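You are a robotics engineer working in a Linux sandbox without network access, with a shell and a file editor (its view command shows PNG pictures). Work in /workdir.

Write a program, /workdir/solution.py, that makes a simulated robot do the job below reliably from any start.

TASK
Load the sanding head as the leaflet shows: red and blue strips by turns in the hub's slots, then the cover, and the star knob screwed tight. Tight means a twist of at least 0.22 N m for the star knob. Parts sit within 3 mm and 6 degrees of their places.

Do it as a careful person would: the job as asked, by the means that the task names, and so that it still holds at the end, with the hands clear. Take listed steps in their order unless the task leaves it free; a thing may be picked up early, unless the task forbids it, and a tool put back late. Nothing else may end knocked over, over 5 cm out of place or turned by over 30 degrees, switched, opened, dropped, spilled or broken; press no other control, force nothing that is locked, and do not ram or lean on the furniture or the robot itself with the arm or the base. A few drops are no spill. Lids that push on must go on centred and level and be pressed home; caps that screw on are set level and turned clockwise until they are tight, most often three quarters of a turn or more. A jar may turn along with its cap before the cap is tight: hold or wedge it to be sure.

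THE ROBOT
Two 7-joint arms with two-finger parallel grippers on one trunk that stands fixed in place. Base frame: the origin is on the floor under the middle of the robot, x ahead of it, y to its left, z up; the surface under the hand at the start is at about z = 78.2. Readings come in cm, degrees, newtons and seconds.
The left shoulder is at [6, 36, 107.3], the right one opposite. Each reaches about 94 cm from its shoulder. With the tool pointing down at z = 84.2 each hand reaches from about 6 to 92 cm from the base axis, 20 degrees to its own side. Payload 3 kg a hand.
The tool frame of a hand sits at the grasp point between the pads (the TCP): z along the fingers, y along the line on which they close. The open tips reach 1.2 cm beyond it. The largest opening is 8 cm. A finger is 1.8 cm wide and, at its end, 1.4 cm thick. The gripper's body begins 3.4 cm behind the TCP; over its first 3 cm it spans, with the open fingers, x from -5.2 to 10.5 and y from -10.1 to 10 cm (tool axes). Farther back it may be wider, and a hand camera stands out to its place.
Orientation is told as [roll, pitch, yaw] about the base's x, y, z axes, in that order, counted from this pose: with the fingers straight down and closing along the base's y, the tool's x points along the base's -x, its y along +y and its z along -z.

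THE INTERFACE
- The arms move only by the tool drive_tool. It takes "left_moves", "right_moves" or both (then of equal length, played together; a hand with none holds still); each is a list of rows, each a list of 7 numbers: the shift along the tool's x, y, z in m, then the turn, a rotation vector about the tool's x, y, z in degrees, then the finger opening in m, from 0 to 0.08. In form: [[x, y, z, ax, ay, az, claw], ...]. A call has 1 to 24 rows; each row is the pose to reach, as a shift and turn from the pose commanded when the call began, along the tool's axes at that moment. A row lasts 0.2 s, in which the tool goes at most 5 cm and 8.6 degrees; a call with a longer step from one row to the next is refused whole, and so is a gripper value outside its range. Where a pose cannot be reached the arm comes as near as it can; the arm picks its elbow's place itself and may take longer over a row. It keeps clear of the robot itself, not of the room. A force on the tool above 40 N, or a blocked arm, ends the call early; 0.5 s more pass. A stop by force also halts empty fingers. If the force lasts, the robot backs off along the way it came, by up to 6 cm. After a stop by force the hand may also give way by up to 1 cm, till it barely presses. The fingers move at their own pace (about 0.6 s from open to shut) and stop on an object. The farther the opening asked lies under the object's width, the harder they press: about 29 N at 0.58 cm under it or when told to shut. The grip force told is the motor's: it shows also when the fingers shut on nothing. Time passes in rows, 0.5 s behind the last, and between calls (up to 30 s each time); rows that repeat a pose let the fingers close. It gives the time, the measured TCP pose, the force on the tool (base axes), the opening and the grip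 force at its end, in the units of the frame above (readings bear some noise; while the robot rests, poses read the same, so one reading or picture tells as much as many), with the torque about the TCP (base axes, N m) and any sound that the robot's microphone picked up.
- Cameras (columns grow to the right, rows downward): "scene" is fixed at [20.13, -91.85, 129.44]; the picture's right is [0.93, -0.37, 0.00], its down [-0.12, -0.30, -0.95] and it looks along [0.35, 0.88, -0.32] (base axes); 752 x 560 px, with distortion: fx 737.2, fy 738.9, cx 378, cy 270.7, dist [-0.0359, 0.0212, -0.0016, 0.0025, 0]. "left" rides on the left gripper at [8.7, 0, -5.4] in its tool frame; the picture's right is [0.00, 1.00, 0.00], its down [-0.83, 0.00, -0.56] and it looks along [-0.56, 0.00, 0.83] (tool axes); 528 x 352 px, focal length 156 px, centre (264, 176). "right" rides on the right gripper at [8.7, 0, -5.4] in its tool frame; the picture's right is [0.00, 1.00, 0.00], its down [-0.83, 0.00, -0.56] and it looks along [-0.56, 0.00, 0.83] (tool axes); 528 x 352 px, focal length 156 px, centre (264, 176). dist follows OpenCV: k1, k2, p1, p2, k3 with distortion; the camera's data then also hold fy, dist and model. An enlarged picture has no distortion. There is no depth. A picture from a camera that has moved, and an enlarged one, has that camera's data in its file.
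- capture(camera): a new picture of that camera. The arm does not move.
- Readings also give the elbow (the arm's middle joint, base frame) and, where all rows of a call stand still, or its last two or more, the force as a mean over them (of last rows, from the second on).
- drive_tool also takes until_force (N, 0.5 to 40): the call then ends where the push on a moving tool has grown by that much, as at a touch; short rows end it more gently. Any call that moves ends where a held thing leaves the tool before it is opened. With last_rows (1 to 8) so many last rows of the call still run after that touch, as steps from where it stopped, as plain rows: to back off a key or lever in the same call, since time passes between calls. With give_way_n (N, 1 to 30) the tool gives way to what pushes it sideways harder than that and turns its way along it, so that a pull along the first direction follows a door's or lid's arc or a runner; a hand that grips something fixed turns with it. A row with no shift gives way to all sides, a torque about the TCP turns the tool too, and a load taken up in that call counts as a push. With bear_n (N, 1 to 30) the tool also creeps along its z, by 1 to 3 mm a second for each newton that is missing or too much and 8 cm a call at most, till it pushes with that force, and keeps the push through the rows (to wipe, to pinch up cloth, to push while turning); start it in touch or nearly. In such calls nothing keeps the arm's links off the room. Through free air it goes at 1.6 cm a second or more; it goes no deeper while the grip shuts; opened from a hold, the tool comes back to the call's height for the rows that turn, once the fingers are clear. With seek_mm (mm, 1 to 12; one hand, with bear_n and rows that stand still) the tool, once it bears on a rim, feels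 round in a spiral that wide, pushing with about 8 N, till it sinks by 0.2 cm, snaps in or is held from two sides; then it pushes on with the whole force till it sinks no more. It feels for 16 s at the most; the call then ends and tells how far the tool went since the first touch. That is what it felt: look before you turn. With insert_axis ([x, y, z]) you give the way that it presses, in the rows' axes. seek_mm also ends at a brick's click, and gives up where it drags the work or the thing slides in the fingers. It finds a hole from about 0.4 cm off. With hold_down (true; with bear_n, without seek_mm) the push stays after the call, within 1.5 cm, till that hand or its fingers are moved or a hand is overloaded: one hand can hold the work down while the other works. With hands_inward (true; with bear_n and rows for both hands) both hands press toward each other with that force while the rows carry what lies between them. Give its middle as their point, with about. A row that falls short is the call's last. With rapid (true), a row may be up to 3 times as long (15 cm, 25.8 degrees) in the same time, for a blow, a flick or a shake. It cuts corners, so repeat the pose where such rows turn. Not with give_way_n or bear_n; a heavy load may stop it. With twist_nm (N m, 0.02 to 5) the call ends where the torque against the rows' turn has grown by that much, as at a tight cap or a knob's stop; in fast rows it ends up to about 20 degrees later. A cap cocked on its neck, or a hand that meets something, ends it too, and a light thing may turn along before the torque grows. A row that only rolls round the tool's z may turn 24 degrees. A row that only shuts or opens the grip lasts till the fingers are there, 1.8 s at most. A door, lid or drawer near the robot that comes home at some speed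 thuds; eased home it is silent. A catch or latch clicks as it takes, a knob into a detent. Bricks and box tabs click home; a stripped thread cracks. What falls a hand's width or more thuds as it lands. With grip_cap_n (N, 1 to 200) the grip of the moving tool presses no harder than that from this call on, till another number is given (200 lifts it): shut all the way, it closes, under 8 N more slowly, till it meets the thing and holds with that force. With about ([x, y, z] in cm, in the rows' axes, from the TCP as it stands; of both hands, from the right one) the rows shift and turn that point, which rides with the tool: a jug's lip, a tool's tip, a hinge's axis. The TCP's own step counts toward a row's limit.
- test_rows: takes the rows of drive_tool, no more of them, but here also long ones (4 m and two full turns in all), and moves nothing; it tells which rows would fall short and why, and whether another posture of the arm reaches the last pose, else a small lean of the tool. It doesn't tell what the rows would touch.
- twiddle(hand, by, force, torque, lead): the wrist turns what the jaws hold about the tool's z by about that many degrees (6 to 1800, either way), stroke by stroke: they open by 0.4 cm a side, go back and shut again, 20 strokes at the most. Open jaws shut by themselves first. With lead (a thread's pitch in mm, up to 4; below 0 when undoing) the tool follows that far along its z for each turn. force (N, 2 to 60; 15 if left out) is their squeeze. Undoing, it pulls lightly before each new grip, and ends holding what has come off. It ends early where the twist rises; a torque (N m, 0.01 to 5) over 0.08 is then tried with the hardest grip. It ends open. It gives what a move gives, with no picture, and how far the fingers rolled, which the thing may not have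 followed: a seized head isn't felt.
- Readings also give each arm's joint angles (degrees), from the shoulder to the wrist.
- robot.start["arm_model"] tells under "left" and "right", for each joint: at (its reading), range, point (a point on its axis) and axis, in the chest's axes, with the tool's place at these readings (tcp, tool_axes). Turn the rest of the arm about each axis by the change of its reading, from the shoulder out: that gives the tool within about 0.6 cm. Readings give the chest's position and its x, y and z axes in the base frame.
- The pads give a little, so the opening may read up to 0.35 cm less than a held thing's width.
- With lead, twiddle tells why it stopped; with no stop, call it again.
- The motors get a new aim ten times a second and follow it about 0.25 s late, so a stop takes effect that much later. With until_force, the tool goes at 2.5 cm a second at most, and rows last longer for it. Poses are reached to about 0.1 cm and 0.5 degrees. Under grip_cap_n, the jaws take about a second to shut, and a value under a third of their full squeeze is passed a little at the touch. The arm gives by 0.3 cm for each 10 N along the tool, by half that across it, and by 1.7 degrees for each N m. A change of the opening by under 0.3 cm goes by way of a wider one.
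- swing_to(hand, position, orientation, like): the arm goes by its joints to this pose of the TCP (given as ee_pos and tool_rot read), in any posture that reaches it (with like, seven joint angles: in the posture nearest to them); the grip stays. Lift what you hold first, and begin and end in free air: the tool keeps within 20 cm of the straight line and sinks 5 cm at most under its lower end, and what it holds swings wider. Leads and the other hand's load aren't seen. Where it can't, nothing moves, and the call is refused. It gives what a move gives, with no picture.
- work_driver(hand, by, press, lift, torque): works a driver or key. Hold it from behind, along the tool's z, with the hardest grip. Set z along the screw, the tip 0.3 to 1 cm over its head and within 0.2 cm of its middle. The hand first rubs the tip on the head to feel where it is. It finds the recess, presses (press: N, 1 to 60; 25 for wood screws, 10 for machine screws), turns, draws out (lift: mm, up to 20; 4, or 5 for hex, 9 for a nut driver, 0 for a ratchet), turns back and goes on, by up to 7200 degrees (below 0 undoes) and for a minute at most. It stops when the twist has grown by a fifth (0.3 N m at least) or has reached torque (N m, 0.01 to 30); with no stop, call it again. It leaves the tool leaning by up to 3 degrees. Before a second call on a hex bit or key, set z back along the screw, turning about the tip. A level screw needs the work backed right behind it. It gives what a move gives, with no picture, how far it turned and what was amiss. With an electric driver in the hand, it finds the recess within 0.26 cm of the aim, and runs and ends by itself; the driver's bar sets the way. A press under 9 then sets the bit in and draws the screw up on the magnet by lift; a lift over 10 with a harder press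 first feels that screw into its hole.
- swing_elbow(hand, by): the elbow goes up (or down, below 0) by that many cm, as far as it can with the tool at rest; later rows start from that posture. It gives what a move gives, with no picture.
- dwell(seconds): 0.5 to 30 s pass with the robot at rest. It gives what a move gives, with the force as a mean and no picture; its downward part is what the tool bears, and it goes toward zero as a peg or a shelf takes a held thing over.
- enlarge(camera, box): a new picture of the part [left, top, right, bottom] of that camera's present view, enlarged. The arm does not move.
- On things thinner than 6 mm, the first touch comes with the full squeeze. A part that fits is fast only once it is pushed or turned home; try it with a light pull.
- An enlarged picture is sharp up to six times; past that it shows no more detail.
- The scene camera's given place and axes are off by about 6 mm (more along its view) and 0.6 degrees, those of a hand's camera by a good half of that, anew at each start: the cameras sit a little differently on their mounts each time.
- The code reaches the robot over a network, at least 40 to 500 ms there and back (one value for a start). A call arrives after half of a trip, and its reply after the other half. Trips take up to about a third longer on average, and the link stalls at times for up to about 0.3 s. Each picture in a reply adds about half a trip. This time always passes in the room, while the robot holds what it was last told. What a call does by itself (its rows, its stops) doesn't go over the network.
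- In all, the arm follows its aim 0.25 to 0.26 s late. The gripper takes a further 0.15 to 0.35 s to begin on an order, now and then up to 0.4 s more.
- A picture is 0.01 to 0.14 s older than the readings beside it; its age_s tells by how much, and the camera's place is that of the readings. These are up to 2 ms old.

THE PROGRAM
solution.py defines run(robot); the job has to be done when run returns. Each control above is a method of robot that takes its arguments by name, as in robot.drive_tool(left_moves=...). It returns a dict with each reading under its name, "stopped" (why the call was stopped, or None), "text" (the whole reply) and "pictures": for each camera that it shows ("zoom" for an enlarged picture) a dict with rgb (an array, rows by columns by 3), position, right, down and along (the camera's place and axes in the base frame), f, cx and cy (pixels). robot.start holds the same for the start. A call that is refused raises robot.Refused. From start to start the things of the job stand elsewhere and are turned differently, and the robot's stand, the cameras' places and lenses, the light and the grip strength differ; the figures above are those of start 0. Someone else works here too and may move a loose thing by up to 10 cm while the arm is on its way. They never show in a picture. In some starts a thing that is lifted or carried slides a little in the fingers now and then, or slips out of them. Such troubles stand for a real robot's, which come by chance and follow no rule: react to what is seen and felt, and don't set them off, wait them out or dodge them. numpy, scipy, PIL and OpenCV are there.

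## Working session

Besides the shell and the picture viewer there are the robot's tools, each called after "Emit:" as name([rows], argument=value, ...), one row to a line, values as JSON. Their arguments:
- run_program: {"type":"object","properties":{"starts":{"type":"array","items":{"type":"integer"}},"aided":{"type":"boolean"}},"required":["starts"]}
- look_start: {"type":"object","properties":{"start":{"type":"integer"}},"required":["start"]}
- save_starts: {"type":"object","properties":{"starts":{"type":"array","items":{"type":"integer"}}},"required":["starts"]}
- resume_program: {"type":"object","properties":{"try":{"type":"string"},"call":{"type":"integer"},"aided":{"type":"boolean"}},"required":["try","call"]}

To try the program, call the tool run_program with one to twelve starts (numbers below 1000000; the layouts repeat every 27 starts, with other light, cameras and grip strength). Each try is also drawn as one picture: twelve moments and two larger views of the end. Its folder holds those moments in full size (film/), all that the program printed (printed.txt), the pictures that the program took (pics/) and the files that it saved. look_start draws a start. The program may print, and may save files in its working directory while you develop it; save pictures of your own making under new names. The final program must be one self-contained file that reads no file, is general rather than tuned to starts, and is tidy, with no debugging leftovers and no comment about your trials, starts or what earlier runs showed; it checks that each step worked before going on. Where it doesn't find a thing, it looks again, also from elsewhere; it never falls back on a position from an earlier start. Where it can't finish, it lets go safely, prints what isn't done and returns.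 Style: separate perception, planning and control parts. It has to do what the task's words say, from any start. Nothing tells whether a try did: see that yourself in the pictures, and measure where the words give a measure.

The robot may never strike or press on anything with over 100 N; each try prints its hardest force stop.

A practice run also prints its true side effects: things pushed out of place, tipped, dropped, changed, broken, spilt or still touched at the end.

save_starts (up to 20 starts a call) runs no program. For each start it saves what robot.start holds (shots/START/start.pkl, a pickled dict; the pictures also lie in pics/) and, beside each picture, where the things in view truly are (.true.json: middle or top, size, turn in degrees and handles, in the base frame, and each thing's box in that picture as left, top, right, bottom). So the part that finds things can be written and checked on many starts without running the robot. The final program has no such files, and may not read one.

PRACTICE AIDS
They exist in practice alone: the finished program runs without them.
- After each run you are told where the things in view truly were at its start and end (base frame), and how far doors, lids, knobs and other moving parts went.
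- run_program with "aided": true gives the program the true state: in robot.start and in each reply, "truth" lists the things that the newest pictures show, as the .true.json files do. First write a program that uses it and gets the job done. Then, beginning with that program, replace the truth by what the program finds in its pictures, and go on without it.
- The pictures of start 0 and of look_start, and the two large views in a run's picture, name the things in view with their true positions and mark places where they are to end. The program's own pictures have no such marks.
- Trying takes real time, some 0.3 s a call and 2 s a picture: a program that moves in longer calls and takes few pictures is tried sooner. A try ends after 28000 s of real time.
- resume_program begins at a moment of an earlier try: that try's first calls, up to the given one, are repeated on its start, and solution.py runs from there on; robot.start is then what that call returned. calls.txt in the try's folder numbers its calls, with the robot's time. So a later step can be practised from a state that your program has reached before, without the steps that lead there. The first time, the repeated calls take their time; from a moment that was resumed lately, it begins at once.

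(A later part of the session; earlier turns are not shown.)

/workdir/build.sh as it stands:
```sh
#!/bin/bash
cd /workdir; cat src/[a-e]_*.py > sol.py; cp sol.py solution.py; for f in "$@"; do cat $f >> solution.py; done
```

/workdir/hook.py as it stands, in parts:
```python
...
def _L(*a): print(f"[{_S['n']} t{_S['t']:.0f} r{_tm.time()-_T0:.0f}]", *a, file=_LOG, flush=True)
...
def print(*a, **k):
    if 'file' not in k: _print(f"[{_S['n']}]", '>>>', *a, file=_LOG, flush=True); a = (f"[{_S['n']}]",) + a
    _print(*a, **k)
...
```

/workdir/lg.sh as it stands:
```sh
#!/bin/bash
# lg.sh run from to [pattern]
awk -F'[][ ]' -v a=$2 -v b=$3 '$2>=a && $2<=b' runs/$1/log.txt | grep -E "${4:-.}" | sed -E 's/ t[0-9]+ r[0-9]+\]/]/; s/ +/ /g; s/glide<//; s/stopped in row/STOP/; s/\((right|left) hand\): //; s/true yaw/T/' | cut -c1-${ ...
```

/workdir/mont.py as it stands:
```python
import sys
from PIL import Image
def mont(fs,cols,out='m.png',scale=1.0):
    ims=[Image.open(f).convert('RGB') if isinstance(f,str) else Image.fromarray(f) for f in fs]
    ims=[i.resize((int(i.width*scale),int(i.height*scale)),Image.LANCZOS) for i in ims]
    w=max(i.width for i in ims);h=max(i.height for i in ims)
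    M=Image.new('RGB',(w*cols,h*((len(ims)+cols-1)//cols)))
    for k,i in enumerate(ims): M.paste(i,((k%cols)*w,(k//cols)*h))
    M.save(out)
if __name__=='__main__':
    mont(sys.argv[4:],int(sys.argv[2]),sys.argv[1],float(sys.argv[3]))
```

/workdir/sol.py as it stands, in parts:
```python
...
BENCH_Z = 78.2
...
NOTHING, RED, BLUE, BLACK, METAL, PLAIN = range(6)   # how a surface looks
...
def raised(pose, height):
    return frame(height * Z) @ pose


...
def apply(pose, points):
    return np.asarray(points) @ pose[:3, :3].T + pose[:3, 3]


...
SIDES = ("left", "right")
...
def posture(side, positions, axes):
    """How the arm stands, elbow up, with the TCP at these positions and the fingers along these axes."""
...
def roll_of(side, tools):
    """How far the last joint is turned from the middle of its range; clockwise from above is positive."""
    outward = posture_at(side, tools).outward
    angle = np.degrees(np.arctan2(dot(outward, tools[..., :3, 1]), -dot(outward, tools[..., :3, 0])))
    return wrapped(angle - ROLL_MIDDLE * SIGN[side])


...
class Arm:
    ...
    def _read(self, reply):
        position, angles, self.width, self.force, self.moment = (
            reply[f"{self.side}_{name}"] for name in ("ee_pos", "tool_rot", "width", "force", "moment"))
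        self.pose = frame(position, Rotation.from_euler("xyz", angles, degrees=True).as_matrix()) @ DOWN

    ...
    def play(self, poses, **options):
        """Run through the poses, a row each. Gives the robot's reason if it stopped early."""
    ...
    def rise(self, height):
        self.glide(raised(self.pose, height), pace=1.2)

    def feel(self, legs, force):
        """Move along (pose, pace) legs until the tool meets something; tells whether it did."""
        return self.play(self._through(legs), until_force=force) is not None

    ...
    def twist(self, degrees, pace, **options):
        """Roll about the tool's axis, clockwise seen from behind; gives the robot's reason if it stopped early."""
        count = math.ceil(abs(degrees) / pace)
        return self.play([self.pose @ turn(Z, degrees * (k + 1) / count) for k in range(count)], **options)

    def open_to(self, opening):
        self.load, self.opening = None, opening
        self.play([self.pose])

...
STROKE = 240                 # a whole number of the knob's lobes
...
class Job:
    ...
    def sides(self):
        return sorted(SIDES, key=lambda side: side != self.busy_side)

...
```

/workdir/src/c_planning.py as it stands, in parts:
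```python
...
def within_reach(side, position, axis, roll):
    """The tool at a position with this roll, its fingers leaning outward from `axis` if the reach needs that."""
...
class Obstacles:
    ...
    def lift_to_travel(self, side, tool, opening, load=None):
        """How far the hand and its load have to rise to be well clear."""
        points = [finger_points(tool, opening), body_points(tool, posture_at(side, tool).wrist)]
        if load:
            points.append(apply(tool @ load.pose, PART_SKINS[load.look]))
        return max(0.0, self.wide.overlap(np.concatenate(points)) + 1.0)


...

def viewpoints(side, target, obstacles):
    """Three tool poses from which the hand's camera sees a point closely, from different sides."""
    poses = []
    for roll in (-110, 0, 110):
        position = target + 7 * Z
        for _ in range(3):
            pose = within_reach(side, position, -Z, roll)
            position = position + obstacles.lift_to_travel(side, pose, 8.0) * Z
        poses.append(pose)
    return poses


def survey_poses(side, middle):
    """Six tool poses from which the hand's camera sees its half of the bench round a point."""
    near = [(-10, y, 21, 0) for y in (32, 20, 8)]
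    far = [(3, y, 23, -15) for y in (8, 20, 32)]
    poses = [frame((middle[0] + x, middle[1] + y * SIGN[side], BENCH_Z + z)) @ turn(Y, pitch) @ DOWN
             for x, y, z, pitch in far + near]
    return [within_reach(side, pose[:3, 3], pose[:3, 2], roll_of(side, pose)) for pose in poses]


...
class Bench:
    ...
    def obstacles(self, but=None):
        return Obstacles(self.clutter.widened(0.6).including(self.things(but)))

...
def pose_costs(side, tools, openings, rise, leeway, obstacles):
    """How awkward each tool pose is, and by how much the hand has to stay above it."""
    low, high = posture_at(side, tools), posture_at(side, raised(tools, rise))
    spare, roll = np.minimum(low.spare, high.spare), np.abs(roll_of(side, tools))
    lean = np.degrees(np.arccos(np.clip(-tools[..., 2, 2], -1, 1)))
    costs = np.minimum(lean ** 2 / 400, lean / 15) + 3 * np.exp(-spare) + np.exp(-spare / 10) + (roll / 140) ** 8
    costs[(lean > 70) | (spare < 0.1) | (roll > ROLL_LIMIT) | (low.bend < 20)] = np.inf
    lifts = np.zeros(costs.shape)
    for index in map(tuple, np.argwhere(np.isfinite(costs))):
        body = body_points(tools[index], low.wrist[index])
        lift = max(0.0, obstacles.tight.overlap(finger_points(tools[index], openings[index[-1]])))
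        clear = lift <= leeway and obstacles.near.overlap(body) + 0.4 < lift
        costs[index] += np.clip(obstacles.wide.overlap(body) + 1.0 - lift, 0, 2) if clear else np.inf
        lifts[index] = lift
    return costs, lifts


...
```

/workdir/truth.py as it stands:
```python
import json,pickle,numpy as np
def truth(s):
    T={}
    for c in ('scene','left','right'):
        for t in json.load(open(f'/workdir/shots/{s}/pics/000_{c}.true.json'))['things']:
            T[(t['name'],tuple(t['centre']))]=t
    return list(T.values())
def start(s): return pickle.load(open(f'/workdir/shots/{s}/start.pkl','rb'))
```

```bash
cd /workdir && python3 - <<'E'
from dev import *
s=start(6); m=s['arm_model']['right']
for k,v in m.items(): print(k,v)
for p in [(52,-29,80),(52,-29,86.5),(45,-20,80),(40,-10,80),(45,0,80),(55,-36,80),(45,-36,80)]:
    print(p,posture('right',np.array(p,float),-Z))
E
grep -c SHORT runs/0*/log.txt; grep -h SHORT runs/00*/log.txt | cut -c1-220 | head
```

```text
at [7.69, 4.58, 4.86, 108.73, -0.42, 66.7, 12.72]
range [[-164.0, 164.0], [-99.0, 99.0], [-164.0, 164.0], [6.0, 174.0], [-164.0, 164.0], [-33.0, 179.0], [-209.0, 119.0]]
point [[6.0, -36.0, 0.0], [6.0, -36.0, 0.0], [8.5, -35.66, 31.5], [16.53, -33.87, 30.84], [54.13, -25.46, 23.24], [54.13, -25.46, 23.24], [62.71, -23.52, 12.54]]
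axis [[0.0, 0.0, 1.0], [-0.1338, 0.991, 0.0], [0.0791, 0.0107, 0.9968], [-0.2171, 0.9761, 0.0068], [0.896, 0.202, -0.3954], [-0.2199, 0.9755, 0.0], [0.0001, 0.0, -1.0]]
slides [False, False, False, False, False, False, False]
tcp [62.71, -23.52, 2.54]
tool_axes [[-1.0, 0.0002, -0.0001], [0.0002, 1.0, 0.0], [0.0001, 0.0, -1.0]]
(52, -29, 80) Posture(wrist=array([ 43.3 , -30.32, 100.7 ]), outward=array([0.99, 0.15, 0.  ]), spare=np.float64(33.637523118429485), bend=np.float64(18.20544235095053))
(52, -29, 86.5) Posture(wrist=array([ 43.3 , -30.32, 107.2 ]), outward=array([0.99, 0.15, 0.  ]), spare=np.float64(34.210306981601995), bend=np.float64(27.610032908606254))
(45, -20, 80) Posture(wrist=array([ 36.86, -23.34, 100.7 ]), outward=array([0.93, 0.38, 0.  ]), spare=np.float64(37.93880604407893), bend=np.float64(14.376138064699068))
(40, -10, 80) Posture(wrist=array([ 33.01, -15.35, 100.7 ]), outward=array([0.79, 0.61, 0.  ]), spare=np.float64(37.3035004146728), bend=np.float64(14.93348601497343))
(45, 0, 80) Posture(wrist=array([ 38.53,  -5.97, 100.7 ]), outward=array([0.73, 0.68, 0.  ]), spare=np.float64(27.175363929571397), bend=np.float64(24.270257014742455))
(55, -36, 80) Posture(wrist=array([ 46.2, -36. , 100.7]), outward=array([1., 0., 0.]), spare=np.float64(31.20181152773204), bend=np.float64(20.44074253009711))
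(45, -36, 80) Posture(wrist=array([ 36.2, -36. , 100.7]), outward=array([1., 0., 0.]), spare=np.float64(41.02721947150951), bend=np.float64(11.700695606325581))
runs/008_start2/log.txt:0
runs/008_start3/log.txt:1
runs/009_start2/log.txt:0
runs/010_start2/log.txt:0
runs/010_start6/log.txt:0
runs/010_start9/log.txt:0
runs/011_start2/log.txt:0
runs/011_start6/log.txt:13
runs/011_start9/log.txt:0
[49 t149 r143]     glide<travel<views_round r 21 [97.91, -47.3, 90.12] e [-1.1   0.78 -0.08] w 8.0 F [-0.3, 0.0, -0.9] M [-0.05, 0.03, 0.01] q7 -143 elb 102  SHORT 
```

```bash
cd /workdir && python3 - <<'E'
p='src/c_planning.py'; s=open(p).read()
old=s[s.index("def viewpoints("):s.index("def survey_poses(")]
new='''def viewpoints(side, target, obstacles):
    """Three tool poses from which the hand's camera sees a point closely, from different sides."""
    poses = []
    for roll, aside in ((-105, 3), (0, -4), (105, 3)):
        pose = within_reach(side, np.r_[target[:2], max(target[2] + 7, BENCH_Z + 11)], -Z, roll)
        position = apply(pose, aside * Y)
        for _ in range(3):
            pose = within_reach(side, position, -Z, roll)
            position = position + obstacles.lift_to_travel(side, pose, 8.0) * Z
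        poses.append(pose)
    return poses


'''
s=s.replace(old,new)
s=s.replace("(low.bend < 20)] = np.inf","(roll > 7 * low.bend)] = np.inf")
open(p,'w').write(s)
E
cat > x2.py <<'E'

ORDER=(METAL,BLACK)
def _stop(self,arm,grasp):
    print('STATE',dict(side=arm.side,mount=arm.mount_error.tolist(),load=arm.load.pose.tolist(),hub=self.bench.hub.pose.tolist()))
    r=self.robot.capture(camera='scene'); T=r['truth']; T=T.get('things') if isinstance(T,dict) else T
    print([(t['name'],t['centre'],t['yaw'],t['tilt']) for t in T if 'knob' in t['name'] or 'hub' in t['name']])
    raise Exception('stop')
Job.screw_tight=_stop
E
./build.sh hook.py x2.py
```

```text
(no output)
```

Emit:
run_program(starts=[2,4], aided=true)

```text
start 2: the program ran to its end; ended at 227 s after 99 calls; force stops 0; side effects: head knob is still touched; picture: runs/012_start2/film.png
truly, at the start (base frame, cm): red sanding strip middle [62.0, 15.3, 81.6], turned -84.0 degrees; blue sanding strip middle [66.5, 15.8, 81.6], turned -84.0 degrees; red sanding strip middle [75.7, 16.8, 81.6], turned -84.0 degrees; blue sanding strip middle [71.1, 16.3, 81.6], turned -84.0 degrees; red sanding strip middle [63.1, -16.2, 81.6], turned -101.0 degrees; blue sanding strip middle [80.3, 17.3, 81.6], turned -84.0 degrees; red sanding strip middle [67.6, -17.1, 81.6], turned -101.0 degrees; blue sanding strip middle [58.6, -15.3, 81.6], turned -101.0 degrees; red sanding strip middle [72.1, -18.1, 81.6], turned -101.0 degrees; blue sanding strip middle [76.6, -19.0, 81.6], turned -101.0 degrees; hub cover middle [63.1, 24.1, 79.9], turned -103.0 degrees; star knob middle [62.7, -24.0, 80.4], turned 49.0 degrees; parts board middle [66.7, -21.6, 79.3], turned -101.0 degrees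; parts board middle [70.6, 20.8, 79.3], turned -84.0 degrees; slotted hub middle [67.5, 0.0, 83.8], turned -90.0 degrees; rough wooden holder middle [63.5, 42.0, 81.4], turned -160.0 degrees
truly, at the end (base frame, cm): red sanding strip middle [62.0, 15.3, 81.6], turned -84.0 degrees; blue sanding strip middle [66.5, 15.8, 81.6], turned -84.0 degrees; red sanding strip middle [75.7, 16.8, 81.6], turned -84.0 degrees; blue sanding strip middle [71.1, 16.3, 81.6], turned -84.0 degrees; red sanding strip middle [63.1, -16.2, 81.6], turned -101.0 degrees; blue sanding strip middle [80.3, 17.3, 81.6], turned -84.0 degrees; red sanding strip middle [67.6, -17.1, 81.6], turned -101.0 degrees; blue sanding strip middle [58.6, -15.3, 81.6], turned -101.0 degrees; red sanding strip middle [72.1, -18.1, 81.6], turned -101.0 degrees; blue sanding strip middle [76.6, -19.0, 81.6], turned -101.0 degrees; hub cover middle [67.5, -0.1, 87.6], turned -101.0 degrees; star knob middle [67.7, -0.2, 90.8], turned 75.0 degrees; slotted hub middle [67.5, 0.0, 83.8], turned -90.0 degrees; parts board middle [70.6, 20.8, 79.3], turned -84.0 degrees; parts board middle [66.7, -21.6, 79.3], turned -101.0 degrees; sanding head leaflet middle [95.9, 6.2, 91.5], turned -87.0 degrees
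truly, parts that move: grinder switch slides from 0 (shut) to 12 (open) mm: -0 at the start, -0 to -0 on the way, -0 at the end; speed dial turns from 0 (shut) to 180 (open) degrees: 90 at the start, 90 to 90 on the way, 90 at the end
[51] Setback: the cover is not where it was.
[98] STATE {'side': 'right', 'mount': [[0.9999974245583206, -0.00016638751654109296, -0.0022634469112934575, -0.06100063907045185], [0.00017538958179492815, 0.9999920742078173, 0.003977531903290475, -0.16711161150502746], [0.0022627671600282703, -0.003977918644396217, 0.9999895279691873, 0.7088818896132545], [0.0, 0.0, 0.0, 1.0]], 'load': [[-0.9997973744527269, -0.00222486001723534, 0.02000649982725242, 0.002788701960739104], [-0.0023469955372191226, 0.9999787417891349, -0.0060833857157866255, 0.07821934213875181], [-0.019992539843211945, -0.006129108232236625, -0.9997813422858494, 0.8523245365753667], [0.0, 0.0, 0.0, 1.0]], 'hub': [[0.0028444737760055516, 0.9999959544762855, 0.0, 67.56525288757341], [-0.9999959544762855, 0.0028444737760055516, 0.0, -0.07113339854576707], [0.0, 0.0, 0.9999999999999998, 86.8], [0.0, 0.0, 0.0, 1.0]]}
[99] [('hub cover', [67.5, -0.1, 87.6], -101.0, 0), ('star knob', [67.7, -0.2, 90.8], 75.0, 1), ('slotted hub', [67.5, 0.0, 83.8], -90.0, 0)]
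[99] Traceback (most recent call last):
  File "solution.py", line 1617, in run
    try: _run(_Robot(robot))
         ~~~~^^^^^^^^^^^^^^^
  File "solution.py", line 1540, in run
    job.work()
    ~~~~~~~~^^
  File "solution.py", line 1530, in work
    self.fit_all(look)
    ~~~~~~~~~~~~^^^^^^
  File "solution.py", line 1521, in fit_all
    self.transfer(move)
    ~~~~~~~~~~~~~^^^^^^
  File "solution.py", line 1461, in transfer
    self.screw_tight(arm, move.grasp)
    ~~~~~~~~~~~~~~~~^^^^^^^^^^^^^^^^^
  File "solution.py", line 1628, in _stop
    raise Exception('stop')
Exception: stop

[99] calls 99 robot s 226.9 real s 277

start 4: the program ran to its end; ended at 222 s after 90 calls; force stops 0; side effects: head knob is still touched; picture: runs/012_start4/film.png
truly, at the start (base frame, cm): red sanding strip middle [61.8, 25.7, 81.6], turned -95.0 degrees; blue sanding strip middle [66.4, 25.3, 81.6], turned -95.0 degrees; red sanding strip middle [75.6, 24.6, 81.6], turned -95.0 degrees; blue sanding strip middle [71.0, 24.9, 81.6], turned -95.0 degrees; red sanding strip middle [66.9, -5.3, 81.6], turned -89.0 degrees; blue sanding strip middle [80.2, 24.2, 81.6], turned -95.0 degrees; red sanding strip middle [71.5, -5.2, 81.6], turned -89.0 degrees; blue sanding strip middle [62.3, -5.3, 81.6], turned -89.0 degrees; red sanding strip middle [76.1, -5.2, 81.6], turned -89.0 degrees; blue sanding strip middle [80.7, -5.1, 81.6], turned -89.0 degrees; hub cover middle [69.8, 34.6, 79.9], turned -95.0 degrees; star knob middle [67.3, -18.0, 80.4], turned 152.0 degrees; parts board middle [71.5, -9.7, 79.3], turned -89.0 degrees; parts board middle [71.4, 29.4, 79.3], turned -95.0 degrees; rough wooden holder middle [68.5, 52.0, 81.4], turned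 -160.0 degrees; slotted hub middle [72.5, 10.0, 83.8], turned -90.0 degrees
truly, at the end (base frame, cm): red sanding strip middle [61.8, 25.7, 81.6], turned -95.0 degrees; blue sanding strip middle [66.4, 25.3, 81.6], turned -95.0 degrees; red sanding strip middle [75.6, 24.6, 81.6], turned -95.0 degrees; blue sanding strip middle [71.0, 24.9, 81.6], turned -95.0 degrees; red sanding strip middle [66.9, -5.3, 81.6], turned -89.0 degrees; blue sanding strip middle [80.2, 24.2, 81.6], turned -95.0 degrees; red sanding strip middle [71.5, -5.2, 81.6], turned -89.0 degrees; blue sanding strip middle [62.3, -5.3, 81.6], turned -89.0 degrees; red sanding strip middle [76.1, -5.2, 81.6], turned -89.0 degrees; blue sanding strip middle [80.7, -5.1, 81.6], turned -89.0 degrees; hub cover middle [72.5, 9.9, 87.6], turned -78.0 degrees; star knob middle [72.5, 10.0, 90.4], turned 180.0 degrees; slotted hub middle [72.5, 10.0, 83.8], turned -90.0 degrees; parts board middle [71.4, 29.4, 79.3], turned -95.0 degrees; parts board middle [71.5, -9.7, 79.3], turned -89.0 degrees; sanding head leaflet middle [101.4, 16.5, 91.5], turned -85.0 degrees
truly, parts that move: grinder switch slides from 0 (shut) to 12 (open) mm: -0 at the start, -0 to -0 on the way, -0 at the end; speed dial turns from 0 (shut) to 180 (open) degrees: 90 at the start, 90 to 90 on the way, 90 at the end
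[89] STATE {'side': 'left', 'mount': [[0.9999962076100155, 0.0010992581454210822, -0.002525152889761675, 0.059587121690376776], [-0.001071765969370752, 0.9999404214455533, 0.0108630049708313, -0.25641609397068366], [0.002536943691500682, -0.01086025740114534, 0.9999378074289856, 0.14180113297480587], [0.0, 0.0, 0.0, 1.0]], 'load': [[-0.9999131955587298, -0.0001511508425620417, 0.01317491939072318, 0.03881387980470663], [-0.00014303092720025577, 0.9999997992684455, 0.0006172562047471839, 0.01119740320396545], [-0.013175010044896561, 0.0006153182032309677, -0.9999130164638451, 1.1506249521248293], [0.0, 0.0, 0.0, 1.0]], 'hub': [[-0.006005357035225589, 0.9999819676808576, 0.0, 72.51559975722776], [-0.9999819676808576, -0.006005357035225589, 0.0, 9.958164338615282], [0.0, 0.0, 1.0, 86.8], [0.0, 0.0, 0.0, 1.0]]}
[90] [('hub cover', [72.5, 9.9, 87.6], -78.0, 0), ('star knob', [72.5, 10.0, 90.4], 180.0, 0), ('slotted hub', [72.5, 10.0, 83.8], -90.0, 0)]
[90] Traceback (most recent call last):
  File "solution.py", line 1617, in run
    try: _run(_Robot(robot))
         ~~~~^^^^^^^^^^^^^^^
  File "solution.py", line 1540, in run
    job.work()
    ~~~~~~~~^^
  File "solution.py", line 1530, in work
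    self.fit_all(look)
    ~~~~~~~~~~~~^^^^^^
  File "solution.py", line 1521, in fit_all
    self.transfer(move)
    ~~~~~~~~~~~~~^^^^^^
  File "solution.py", line 1461, in transfer
    self.screw_tight(arm, move.grasp)
    ~~~~~~~~~~~~~~~~^^^^^^^^^^^^^^^^^
  File "solution.py", line 1628, in _stop
    raise Exception('stop')
Exception: stop

[90] calls 90 robot s 222.0 real s 267
```

```bash
cd /workdir && W=230 ./lg.sh 012_start2 48 51;  W=250 ./lg.sh 012_start2 90 98; W=250 ./lg.sh 012_start4 80 89 | grep -v STATE; grep -h mounts runs/012*/log.txt
```

```text
[48] travel<views_round l 21 [64.79, 19.63, 89.28] e [-0.1 -0.03 0.08] w 7.99 F [0.1, -0.6, 0.3] M [0.0, -0.01, 0.03] q7 -167 elb 132 
[49] #9 recognise
[49] #10 recognise cove [63.1 24.05 78.73] yaw -0.1 tilt 179.4 (0.77 0.78 0.99) moved 0.04 0.6 | err [ 0. -0.05 -1.17] T -103.0 tilt 0
[49] #11 recognise cove [63.1 24.05 79.92] yaw 179.6 tilt 0.2 (0.99 0.93 1.00) moved 0.02 0.5 | err [ 0. -0.05 0.02] T -103.0 tilt 0
[49] PLAN #12 left w2.8 c0.0 cove [63.1 24.05 79.92] yaw 179.6 tilt 0.2 -> 10 lean 0/0 lift 0.0 spare 22.0/9.5 roll 3/-0
[50] travel<pick l 22 [63.06, 24.16, 85.33] e [-0.05 0.11 -0.08] w 4.22 F [-0.7, -0.8, -0.6] M [-0.02, 0.02, -0.04] q7 -78 elb 128 
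[51] #13 pick cove [63.31 24.32 79.92] yaw -58.8 tilt 1.3 (0.08 0.05 0.43) moved 0.34 2.0 | err [-2.59 1.32 0.02] T -103.0 tilt 0
[51] >>> Setback: the cover is not where it was.
[90] travel<pick r 24 [62.65, -24.11, 85.72] e [-0.11 -0.14 -0.03] w 5.41 F [0.0, 0.2, 1.2] M [0.0, 0.02, 0.01] q7 -18 elb 131 
[91] #28 pick star [ 62.75 -23.96 80.36] yaw 48.6 tilt 0.7 (0.97 0.94 0.98) moved 0.02 0.2 | err [ 0.05 0.04 -0.04] T 49.0 tilt 0
[92] feel<pick<transfer r 13 [62.74, -23.91, 81.14] e [-0.02 0.04 -0.12] w 5.41 F [-0.6, -0.2, 0.2] M [-0.02, -0.05, -0.01] q7 -15 elb 129 
[93] open_to<pick<transfer r 1 [62.74, -23.91, 81.14] e [0. 0. 0.] w 3.48 F [0.2, -0.9, -0.8] M [-0.01, 0.01, 0.0] q7 -15 elb 129 
[94] rise<pick r 3 [62.66, -23.94, 83.54] e [-0.08 -0.03 0. ] w 3.48 F [0.2, -1.1, -0.3] M [0.02, -0.01, 0.02] q7 -15 elb 130 
[95] travel<put r 15 [67.47, -0.1, 92.64] e [-0.02 -0.08 0.06] w 3.48 F [0.5, 0.4, 0.2] M [0.0, 0.04, 0.0] q7 -28 elb 125 
[96] #29 track_load star [67.49 -0.08 91.77] yaw 74.8 tilt 1.2 (0.91 0.89 1.00) moved 0.11 1.2 | err [ 0.09 0.12 -0.13] T 75.0 tilt 1
[96] #30 track_hub cove [67.57 -0.07 87.61] yaw -90.0 tilt 0.0 (0.98 0.82 1.00) moved 0.08 0.2 | err [0.07 0.03 0.01] T -101.0 tilt 0
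[97] put<transfer r 2 [67.57, -0.06, 92.07] e [-0.07 0.01 0.07] w 3.48 F [-0.3, -0.2, -0.9] M [-0.05, -0.02, 0.03] q7 -28 elb 125 
[98] feel<lower<put r 8 [67.72, -0.08, 91.56] e [ 0.08 -0.01 0.46] w 3.48 F [-0.3, -0.1, -0.5] M [-0.01, -0.01, 0.01] q7 -28 elb 124 STOP 8 the force on the to 
[98] >>> STATE {'side': 'right', 'mount': [[0.9999974245583206, -0.00016638751654109296, -0.0022634469112934575, -0.06100063907045185], [0.00017538958179492815, 0.9999920742078173, 0.003977531903290475, -0.16711161150502746], [0.0022627671600282703, 
[80] travel<pick l 24 [52.63, -7.98, 91.42] e [0.12 0.02 0.03] w 5.44 F [0.3, -0.2, -0.2] M [-0.01, 0.02, -0.05] q7 -103 elb 127 
[81] travel<pick l 3 [52.42, -7.99, 84.68] e [-0.09 0.01 -0.22] w 5.44 F [-0.3, -0.3, -0.1] M [-0.01, -0.02, 0.05] q7 -105 elb 124 
[82] #25 pick star [52.67 -7.88 79.49] yaw -120.1 tilt 0.2 (1.00 0.96 0.99) moved 0.20 0.2 | err [ 0.07 0.12 -0.01] T 120.0 tilt 0
[83] feel<pick<transfer l 14 [52.6, -8.0, 80.58] e [-0.06 -0.12 0.19] w 5.44 F [0.1, -0.1, -0.2] M [0.04, -0.01, 0.03] q7 -107 elb 122 
[84] open_to<pick<transfer l 1 [52.6, -7.99, 80.58] e [0. 0.01 0. ] w 3.53 F [-0.2, -0.4, 0.4] M [-0.03, -0.02, 0.0] q7 -107 elb 122 
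[85] rise<pick l 4 [52.59, -8.0, 82.97] e [-0.01 -0.01 -0.01] w 3.53 F [0.0, 0.0, 0.3] M [0.02, -0.03, 0.05] q7 -106 elb 123 
[86] travel<put l 15 [72.5, 9.79, 92.97] e [-0.07 -0.12 0.08] w 3.53 F [0.0, -0.6, -0.2] M [0.0, 0.0, 0.01] q7 -65 elb 121 
[87] #26 track_load star [72.48 9.85 91.87] yaw -60.7 tilt 1.1 (0.90 0.85 1.00) moved 0.11 0.8 | err [-0.02 0.05 -0.03] T 179.0 tilt 1
[87] #27 track_hub cove [72.52 9.96 87.63] yaw -90.5 tilt 0.0 (0.98 0.81 0.98) moved 0.08 0.2 | err [0.02 0.06 0.03] T -78.0 tilt 0
[88] put<transfer l 2 [72.57, 9.9, 92.24] e [ 0.04 -0.01 -0.06] w 3.53 F [-0.2, 0.0, 0.7] M [0.0, 0.01, -0.03] q7 -64 elb 120 
[89] feel<lower<put l 7 [72.52, 9.94, 91.52] e [-0.01 0.03 0.12] w 3.53 F [-3.0, 1.4, 0.6] M [-0.05, -0.14, -0.01] q7 -64 elb 120 STOP 7 the force on the too 
[99 t227 r277] mounts [('left', array([-0.19,  0.21,  0.18]), array([-0.2 ,  0.28, -0.3 ])), ('right', array([-0.06, -0.17,  0.71]), array([-0.23, -0.13,  0.01]))]
[90 t222 r267] mounts [('left', array([ 0.06, -0.26,  0.14]), array([-0.62, -0.15, -0.06])), ('right', array([ 0.2 ,  0.27, -0.4 ]), array([ 0.09, -0.42, -0.21]))]
```

```bash
cd /workdir && cat > x3.py <<'E'

def _exp(robot):
    r0=robot.dwell(seconds=0.5)
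    robot.start=dict(r0); robot.start['pictures']={c:robot.capture(camera=c)['pictures'][c] for c in SIDES}
    job=Job(robot); arm=min(job.arms.values(),key=lambda a:abs(a.width-3.5)); arm.opening=0.0
    def T(tag):
        r=robot.capture(camera=arm.side); T=r['truth']; T=T.get('things') if isinstance(T,dict) else T
        _L(tag,[(t['name'][-4:],t['centre'],t['yaw'],t['tilt']) for t in T if 'knob' in t['name'] or 'hub' in t['name']])
    def pull():
        p=arm.pose.copy(); arm.feel([(raised(p,0.5),0.1)],4.0); T('pulled'); arm.feel([(raised(p,-0.1),0.1)],4.0)
    T('start')
    _L(arm.play([arm.pose]*2,bear_n=8,seek_mm=4)); T('sought')
    pull()
    for k in range(14):
        s=arm.twist(max(10,125-roll_of(arm.side,arm.pose)),11,bear_n=5,twist_nm=0.15); _L(s); T('twisted')
        if s: break
        if k<2: pull()
        arm.open_to(5.4); arm.twist(-STROKE,22); arm.open_to(0.0)
    arm.open_to(5.4); arm.twist(-60,22); arm.open_to(0.0); T('regrip')
    arm.play([arm.pose]*8,bear_n=20)
    _L(arm.twist(24,1,bear_n=20,twist_nm=0.36)); T('tight')
    _L(arm.twist(24,1,bear_n=20,twist_nm=0.36)); T('tight2')
    arm.open_to(5.4); arm.rise(4); T('end')
_run=_exp
E
./build.sh hook.py x3.py
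```

```text
(no output)
```

Emit:
resume_program(try="012_start2", call=99, aided=true)

```text
start 2: the program ran to its end; ended at 351 s after 69 calls; force stops 0; side effects: none; picture: runs/013_start2/film.png
truly, at the start (base frame, cm): red sanding strip middle [62.0, 15.3, 81.6], turned -84.0 degrees; blue sanding strip middle [66.5, 15.8, 81.6], turned -84.0 degrees; red sanding strip middle [75.7, 16.8, 81.6], turned -84.0 degrees; blue sanding strip middle [71.1, 16.3, 81.6], turned -84.0 degrees; red sanding strip middle [63.1, -16.2, 81.6], turned -101.0 degrees; blue sanding strip middle [80.3, 17.3, 81.6], turned -84.0 degrees; red sanding strip middle [67.6, -17.1, 81.6], turned -101.0 degrees; blue sanding strip middle [58.6, -15.3, 81.6], turned -101.0 degrees; red sanding strip middle [72.1, -18.1, 81.6], turned -101.0 degrees; blue sanding strip middle [76.6, -19.0, 81.6], turned -101.0 degrees; hub cover middle [63.1, 24.1, 79.9], turned -103.0 degrees; star knob middle [62.7, -24.0, 80.4], turned 49.0 degrees; parts board middle [66.7, -21.6, 79.3], turned -101.0 degrees; parts board middle [70.6, 20.8, 79.3], turned -84.0 degrees; slotted hub middle [67.5, 0.0, 83.8], turned -90.0 degrees; rough wooden holder middle [63.5, 42.0, 81.4], turned -160.0 degrees
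truly, at the end (base frame, cm): red sanding strip middle [62.0, 15.3, 81.6], turned -84.0 degrees; blue sanding strip middle [66.5, 15.8, 81.6], turned -84.0 degrees; red sanding strip middle [75.7, 16.8, 81.6], turned -84.0 degrees; blue sanding strip middle [71.1, 16.3, 81.6], turned -84.0 degrees; red sanding strip middle [63.1, -16.2, 81.6], turned -101.0 degrees; blue sanding strip middle [80.3, 17.3, 81.6], turned -84.0 degrees; red sanding strip middle [67.6, -17.1, 81.6], turned -101.0 degrees; blue sanding strip middle [58.6, -15.3, 81.6], turned -101.0 degrees; red sanding strip middle [72.1, -18.1, 81.6], turned -101.0 degrees; blue sanding strip middle [76.6, -19.0, 81.6], turned -101.0 degrees; hub cover middle [67.6, 0.1, 87.6], turned 101.0 degrees; star knob middle [67.5, 0.0, 90.0], turned -170.0 degrees; slotted hub middle [67.5, 0.0, 83.8], turned -89.0 degrees; parts board middle [70.6, 20.8, 79.3], turned -84.0 degrees; parts board middle [66.7, -21.6, 79.3], turned -101.0 degrees; sanding head leaflet middle [95.9, 6.2, 91.5], turned -87.0 degrees
truly, parts that move: grinder switch slides from 0 (shut) to 12 (open) mm: -0 at the start, -0 to -0 on the way, -0 at the end
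[69] calls 69 robot s 350.8 real s 484
```

```bash
cd /workdir; W=250 ./lg.sh 013_start2 0 99 | sed 's/<_exp//; s/ e \[[^]]*\]//' | grep -v None
```

```text
[1] r 0 [67.71, -0.06, 91.58] e w 3.49 F [-0.1, 1.0, 0.1] M [-0.01, -0.01, 0.02] q7 -28 elb 124 
[4] start [('over', [67.5, -0.1, 87.6], -101.0, 0), ('knob', [67.7, -0.1, 90.8], 75.0, 1), (' hub', [67.5, 0.0, 83.8], -90.0, 0)]
[5] _exp r 2 [67.51, 0.07, 91.18] w 3.51 F [0.5, 0.6, 1.3] M [0.02, 0.01, -0.01] q7 -27 elb 124 STOP 2 it sank and bears a 
[5] STOP 2 it sank and bears again, or is held from two sides; the commanded pose is now the measured one
[6] sought [('over', [67.5, -0.1, 87.6], -101.0, 0), ('knob', [67.5, 0.0, 90.4], 75.0, 0), (' hub', [67.5, 0.0, 83.8], -90.0, 0)]
[7] feel<pull r 6 [67.51, 0.07, 91.18] w 3.51 F [0.3, 0.1, 0.2] M [-0.02, -0.03, 0.03] q7 -27 elb 124 STOP 2 the force on the to 
[8] pulled [('over', [67.5, -0.1, 87.6], -101.0, 0), ('knob', [67.5, 0.0, 90.4], 75.0, 0), (' hub', [67.5, 0.0, 83.8], -90.0, 0)]
[9] feel<pull r 2 [67.51, 0.07, 91.18] w 3.51 F [0.4, 0.2, 0.6] M [-0.03, -0.01, -0.02] q7 -27 elb 124 STOP 2 the force on the to 
[10] twist r 12 [67.56, -0.06, 91.17] w 3.51 F [-0.8, -3.0, 4.5] M [0.11, 0.41, 0.03] q7 86 elb 126 
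[11] twisted [('over', [67.5, -0.1, 87.6], -101.0, 0), ('knob', [67.5, 0.0, 90.4], -49.0, 0), (' hub', [67.5, 0.0, 83.8], -90.0, 0)]
[12] feel<pull r 6 [67.56, -0.06, 91.17] w 3.5 F [0.6, -0.9, -0.6] M [0.02, 0.03, 0.03] q7 87 elb 126 STOP 6 the force on the to 
[13] pulled [('over', [67.5, -0.1, 87.6], -101.0, 0), ('knob', [67.5, 0.0, 90.4], -49.0, 0), (' hub', [67.5, 0.0, 83.8], -90.0, 0)]
[14] feel<pull r 2 [67.56, -0.06, 91.17] w 3.5 F [-0.5, -0.1, 2.3] M [0.05, -0.01, -0.03] q7 87 elb 126 
[15] open_to r 1 [67.55, -0.08, 91.06] w 5.41 F [-0.2, -0.3, 0.3] M [-0.02, 0.01, -0.03] q7 87 elb 126 
[16] twist r 11 [67.55, -0.05, 91.07] w 5.41 F [0.5, -0.3, -0.3] M [-0.03, -0.01, -0.03] q7 -139 elb 122 
[17] open_to r 1 [67.53, -0.01, 91.06] w 3.5 F [0.2, 3.2, 0.8] M [0.02, 0.0, 0.0] q7 -138 elb 122 
[18] twist r 22 [67.5, 0.04, 90.96] w 3.5 F [-3.6, 0.5, 6.0] M [0.27, -0.16, 0.03] q7 85 elb 127 
[19] twisted [('over', [67.5, -0.1, 87.6], -101.0, 0), ('knob', [67.5, 0.0, 90.3], 71.0, 0), (' hub', [67.5, 0.0, 83.8], -90.0, 0)]
[20] feel<pull r 7 [67.5, 0.03, 90.96] w 3.5 F [-0.1, 1.4, 0.2] M [0.03, 0.01, -0.05] q7 85 elb 127 STOP 3 the force on the to 
[21] pulled [('over', [67.5, -0.1, 87.6], -101.0, 0), ('knob', [67.5, 0.0, 90.3], 71.0, 0), (' hub', [67.5, 0.0, 83.8], -90.0, 0)]
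[22] feel<pull r 3 [67.5, 0.03, 90.96] w 3.5 F [-1.2, 2.8, -0.2] M [0.06, 0.0, -0.02] q7 85 elb 127 STOP 2 the force on the to 
[23] open_to r 1 [67.56, -0.07, 90.98] w 5.39 F [0.5, -0.7, -0.2] M [0.02, 0.0, 0.0] q7 85 elb 126 
[24] twist r 11 [67.49, -0.07, 90.93] w 5.39 F [-0.6, 0.2, 0.5] M [-0.05, -0.09, 0.02] q7 -139 elb 123 
[25] open_to r 1 [67.5, -0.03, 90.88] w 3.5 F [0.5, 2.8, -0.5] M [-0.05, -0.01, -0.03] q7 -139 elb 123 
[26] twist r 22 [67.5, -0.0, 90.75] w 3.5 F [-2.4, 0.9, 3.8] M [0.33, -0.2, -0.01] q7 83 elb 126 
[27] twisted [('over', [67.5, -0.1, 87.6], -101.0, 0), ('knob', [67.5, 0.0, 90.2], -170.0, 0), (' hub', [67.5, 0.0, 83.8], -90.0, 0)]
[28] open_to r 1 [67.5, -0.01, 90.75] w 5.4 F [-0.4, 0.0, -0.6] M [-0.04, -0.01, 0.02] q7 83 elb 126 
[29] twist r 11 [67.64, -0.14, 90.5] w 5.4 F [0.2, -0.4, -0.5] M [0.01, 0.1, -0.01] q7 -140 elb 123 
[30] open_to r 1 [67.61, -0.02, 90.46] w 3.5 F [-0.1, 3.1, 0.4] M [0.15, 0.02, 0.0] q7 -140 elb 123 
[31] twist r 22 [67.43, 0.07, 90.39] w 3.5 F [-4.4, 3.0, 2.7] M [0.27, -0.12, -0.06] q7 82 elb 126 
[32] twisted [('over', [67.5, -0.1, 87.6], -101.0, 0), ('knob', [67.5, 0.0, 90.2], -49.0, 0), (' hub', [67.5, 0.0, 83.8], -90.0, 0)]
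[33] open_to r 1 [67.43, 0.06, 90.39] w 5.42 F [-0.5, 0.6, -0.4] M [0.02, 0.0, 0.0] q7 82 elb 126 
[34] twist r 11 [67.54, -0.05, 90.14] w 5.42 F [-0.6, 0.1, 0.3] M [-0.01, -0.02, 0.0] q7 -141 elb 123 
[35] open_to r 1 [67.57, -0.04, 90.16] w 3.48 F [-0.8, -1.0, 0.5] M [0.03, 0.03, 0.03] q7 -141 elb 123 
[36] twist r 22 [67.51, 0.01, 90.06] w 3.48 F [-5.2, -1.2, 3.1] M [0.25, -0.21, 0.03] q7 80 elb 126 
[37] twisted [('over', [67.6, -0.1, 87.6], -101.0, 0), ('knob', [67.5, 0.0, 90.1], 71.0, 0), (' hub', [67.5, 0.0, 83.8], -90.0, 0)]
[38] open_to r 1 [67.5, 0.0, 90.05] w 5.36 F [-0.3, -0.6, 0.2] M [-0.02, -0.01, -0.04] q7 80 elb 126 
[39] twist r 11 [67.54, -0.09, 89.82] w 5.36 F [-0.3, -0.1, 0.3] M [-0.01, -0.02, 0.02] q7 -143 elb 124 
[40] open_to r 1 [67.62, -0.01, 89.8] w 3.47 F [-0.6, 3.0, -0.3] M [0.01, 0.0, -0.02] q7 -142 elb 123 
[41] twist r 22 [67.48, 0.05, 89.72] w 3.47 F [-8.1, 0.9, 5.9] M [0.44, -0.28, -0.01] q7 80 elb 126 
[42] twisted [('over', [67.6, -0.1, 87.6], -101.0, 0), ('knob', [67.5, 0.0, 90.0], -169.0, 0), (' hub', [67.5, 0.0, 83.9], -90.0, 0)]
[43] open_to r 1 [67.48, 0.04, 89.72] w 5.39 F [-0.4, 0.3, 1.2] M [0.0, -0.01, 0.02] q7 80 elb 126 
[44] twist r 11 [67.59, -0.06, 89.46] w 5.39 F [0.2, 0.9, 0.1] M [0.03, 0.03, 0.0] q7 -143 elb 124 
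[45] open_to r 1 [67.58, -0.06, 89.41] w 2.6 F [-0.6, 0.7, -1.0] M [0.01, 0.01, 0.02] q7 -143 elb 124 
[46] twist r 22 [67.53, -0.04, 89.04] w 2.6 F [-1.4, 1.5, 5.1] M [-0.01, 0.08, 0.08] q7 79 elb 126 
[47] twisted [('over', [67.5, -0.1, 87.6], 24.0, 0), ('knob', [67.5, 0.0, 90.0], -170.0, 0), (' hub', [67.5, 0.0, 83.8], -90.0, 0)]
[48] open_to r 1 [67.53, -0.05, 89.03] w 5.4 F [0.0, 0.4, 0.5] M [-0.04, -0.02, -0.02] q7 79 elb 126 
[49] twist r 11 [67.61, -0.03, 88.78] w 5.4 F [0.0, -0.2, 0.1] M [-0.03, -0.01, 0.0] q7 -143 elb 124 
[50] open_to r 1 [67.62, -0.06, 88.81] w 2.72 F [-0.8, 0.9, -0.1] M [0.03, 0.01, 0.04] q7 -143 elb 124 
[51] twist r 22 [67.59, -0.02, 88.44] w 2.69 F [-1.0, 1.2, 3.2] M [0.12, -0.07, 0.03] q7 78 elb 126 
[52] twisted [('over', [67.6, 0.0, 87.6], 160.0, 0), ('knob', [67.5, 0.0, 90.0], -170.0, 0), (' hub', [67.5, 0.0, 83.8], -90.0, 0)]
[53] open_to r 1 [67.57, -0.04, 88.44] w 5.35 F [0.3, -0.3, -0.6] M [0.01, -0.01, 0.0] q7 78 elb 126 
[54] twist r 11 [67.68, 0.01, 88.46] w 5.32 F [3.6, -1.1, 4.8] M [0.15, -0.01, -0.13] q7 -144 elb 123 
[55] open_to r 1 [67.53, 0.07, 88.43] w 2.71 F [-0.4, -0.2, 6.4] M [0.21, 0.01, 0.01] q7 -144 elb 124 
[56] twist r 22 [67.55, -0.02, 88.43] w 2.71 F [1.0, -1.6, 2.5] M [0.03, -0.06, -0.08] q7 -84 elb 125 STOP 7 the torque grew by 
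[56] STOP 7 the torque grew by the amount asked; the commanded pose is now the measured one
[57] twisted [('over', [67.6, 0.0, 87.6], 99.0, 0), ('knob', [67.5, 0.0, 90.0], -170.0, 0), (' hub', [67.5, 0.0, 83.8], -89.0, 0)]
[58] open_to r 1 [67.54, -0.01, 88.43] w 5.38 F [0.6, -0.1, 0.3] M [0.02, 0.0, 0.0] q7 -84 elb 125 
[59] twist r 3 [67.55, 0.0, 88.45] w 5.38 F [-0.4, -0.7, -0.4] M [0.02, -0.02, -0.03] q7 -140 elb 124 
[60] open_to r 1 [67.55, 0.02, 88.44] w 2.72 F [0.2, -0.2, -0.2] M [-0.02, 0.02, 0.01] q7 -140 elb 124 
[61] regrip [('over', [67.6, 0.0, 87.6], 101.0, 0), ('knob', [67.5, 0.0, 90.0], -170.0, 0), (' hub', [67.5, 0.0, 83.8], -89.0, 0)]
[62] _exp r 8 [67.58, 0.08, 88.4] w 2.72 F [-5.1, -4.7, 21.0] M [0.03, 0.05, 0.01] q7 -140 elb 124 
[63] twist r 24 [67.58, 0.08, 88.4] w 2.72 F [-1.2, 0.4, 0.0] M [0.0, 0.04, 0.02] q7 -140 elb 124 STOP 3 the torque grew by 
[63] STOP 3 the torque grew by the amount asked; the commanded pose is now the measured one
[64] tight [('over', [67.6, 0.1, 87.6], 101.0, 0), ('knob', [67.5, 0.0, 90.0], -170.0, 0), (' hub', [67.5, 0.0, 83.8], -89.0, 0)]
[65] twist r 24 [67.58, 0.08, 88.4] w 2.72 F [-1.4, -1.8, 2.3] M [0.03, 0.0, 0.09] q7 -139 elb 124 STOP 3 the torque grew by 
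[65] STOP 3 the torque grew by the amount asked; the commanded pose is now the measured one
[66] tight2 [('over', [67.6, 0.1, 87.6], 101.0, 0), ('knob', [67.5, 0.0, 90.0], -170.0, 0), (' hub', [67.5, 0.0, 83.8], -89.0, 0)]
[67] open_to r 1 [67.58, 0.08, 88.4] w 5.42 F [0.6, -0.3, -0.4] M [0.0, 0.01, 0.0] q7 -139 elb 124 
[68] rise r 5 [67.67, 0.12, 92.41] w 5.42 F [-0.6, 0.1, 0.1] M [0.02, -0.04, 0.02] q7 -140 elb 125 
[69] end [('over', [67.6, 0.1, 87.6], 101.0, 0), ('knob', [67.5, 0.0, 90.0], -170.0, 0), (' hub', [67.5, 0.0, 83.8], -89.0, 0)]
[69] mounts [('left', array([0., 0., 0.]), array([0., 0., 0.])), ('right', array([0., 0., 0.]), array([0., 0., 0.]))]
[69] >>> calls 69 robot s 350.8 real s 484
```

```bash
cd /workdir && cat > x3.py <<'E'

def _exp(robot):
    r0=robot.dwell(seconds=0.5)
    robot.start=dict(r0); robot.start['pictures']={c:robot.capture(camera=c)['pictures'][c] for c in SIDES}
    job=Job(robot); arm=min(job.arms.values(),key=lambda a:abs(a.width-3.5)); arm.opening=0.0
    def T(tag):
        r=robot.capture(camera=arm.side); T=r['truth']; T=T.get('things') if isinstance(T,dict) else T
        _L(tag,[(t['name'][-4:],t['centre'],t['yaw'],t['tilt']) for t in T if 'knob' in t['name'] or 'hub' in t['name']])
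    _L(arm.play([arm.pose]*2,bear_n=8,seek_mm=4)); T('sought')
    for k in range(8):
        r=robot.twiddle(hand=arm.side,by=720,force=20,torque=0.08,lead=1.25); arm._read(r); _L(r['stopped']); _L([l for l in r['text'].splitlines() if not l.startswith(('left','right_','chest'))], [k for k in r if not k.startswith(('left','right'))]); T('tw')
        if 'twist' in (r['stopped'] or '') or 'torque' in (r['stopped'] or ''): break
    arm.opening=5.4; arm.open_to(5.4); arm.open_to(0.0); T('regrip')
    arm.play([arm.pose]*8,bear_n=20)
    for k in range(25):
        arm.twist(3,1,bear_n=20)
        if abs(arm.moment[2])>0.4: break
    T('tight')
    arm.open_to(5.4); arm.rise(4); T('end')
_run=_exp
E
./build.sh hook.py x3.py
```

```text
(no output)
```

Emit:
resume_program(try="012_start2", call=99, aided=true)

```text
start 2: the program ran to its end; ended at 503 s after 28 calls; force stops 0; side effects: none; picture: runs/014_start2/film.png
truly, at the start (base frame, cm): red sanding strip middle [62.0, 15.3, 81.6], turned -84.0 degrees; blue sanding strip middle [66.5, 15.8, 81.6], turned -84.0 degrees; red sanding strip middle [75.7, 16.8, 81.6], turned -84.0 degrees; blue sanding strip middle [71.1, 16.3, 81.6], turned -84.0 degrees; red sanding strip middle [63.1, -16.2, 81.6], turned -101.0 degrees; blue sanding strip middle [80.3, 17.3, 81.6], turned -84.0 degrees; red sanding strip middle [67.6, -17.1, 81.6], turned -101.0 degrees; blue sanding strip middle [58.6, -15.3, 81.6], turned -101.0 degrees; red sanding strip middle [72.1, -18.1, 81.6], turned -101.0 degrees; blue sanding strip middle [76.6, -19.0, 81.6], turned -101.0 degrees; hub cover middle [63.1, 24.1, 79.9], turned -103.0 degrees; star knob middle [62.7, -24.0, 80.4], turned 49.0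 degrees; parts board middle [66.7, -21.6, 79.3], turned -101.0 degrees; parts board middle [70.6, 20.8, 79.3], turned -84.0 degrees; slotted hub middle [67.5, 0.0, 83.8], turned -90.0 degrees; rough wooden holder middle [63.5, 42.0, 81.4], turned -160.0 degrees
truly, at the end (base frame, cm): red sanding strip middle [62.0, 15.3, 81.6], turned -84.0 degrees; blue sanding strip middle [66.5, 15.8, 81.6], turned -84.0 degrees; red sanding strip middle [75.7, 16.8, 81.6], turned -84.0 degrees; blue sanding strip middle [71.1, 16.3, 81.6], turned -84.0 degrees; red sanding strip middle [63.1, -16.2, 81.6], turned -101.0 degrees; blue sanding strip middle [80.3, 17.3, 81.6], turned -84.0 degrees; red sanding strip middle [67.6, -17.1, 81.6], turned -101.0 degrees; blue sanding strip middle [58.6, -15.3, 81.6], turned -101.0 degrees; red sanding strip middle [72.1, -18.1, 81.6], turned -101.0 degrees; blue sanding strip middle [76.6, -19.0, 81.6], turned -101.0 degrees; hub cover middle [67.6, -0.1, 87.6], turned -101.0 degrees; star knob middle [67.5, 0.0, 89.7], turned 52.0 degrees; slotted hub middle [67.5, 0.0, 83.8], turned -90.0 degrees; parts board middle [70.6, 20.8, 79.3], turned -84.0 degrees; parts board middle [66.7, -21.6, 79.3], turned -101.0 degrees; sanding head leaflet middle [95.9, 6.2, 91.5], turned -87.0 degrees
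[28] Traceback (most recent call last):
  File "solution.py", line 1617, in run
    try: _run(_Robot(robot))
         ~~~~^^^^^^^^^^^^^^^
  File "solution.py", line 1640, in _exp
    arm.open_to(5.4); arm.rise(4); T('end')
                      ~~~~~~~~^^^
  File "solution.py", line 1197, in rise
    self.glide(raised(self.pose, height), pace=1.2)
    ~~~~~~~~~~^^^^^^^^^^^^^^^^^^^^^^^^^^^^^^^^^^^^^
  File "solution.py", line 1177, in glide
    stopped = self.play(poses)
  File "solution.py", line 1171, in play
    raise Setback(f"the {self.side} arm fell short by {distance:.1f} cm and {angle:.0f} degrees")
<run_path>.Setback: the right arm fell short by 1.2 cm and 1 degrees

[28] calls 28 robot s 502.7 real s 529
```

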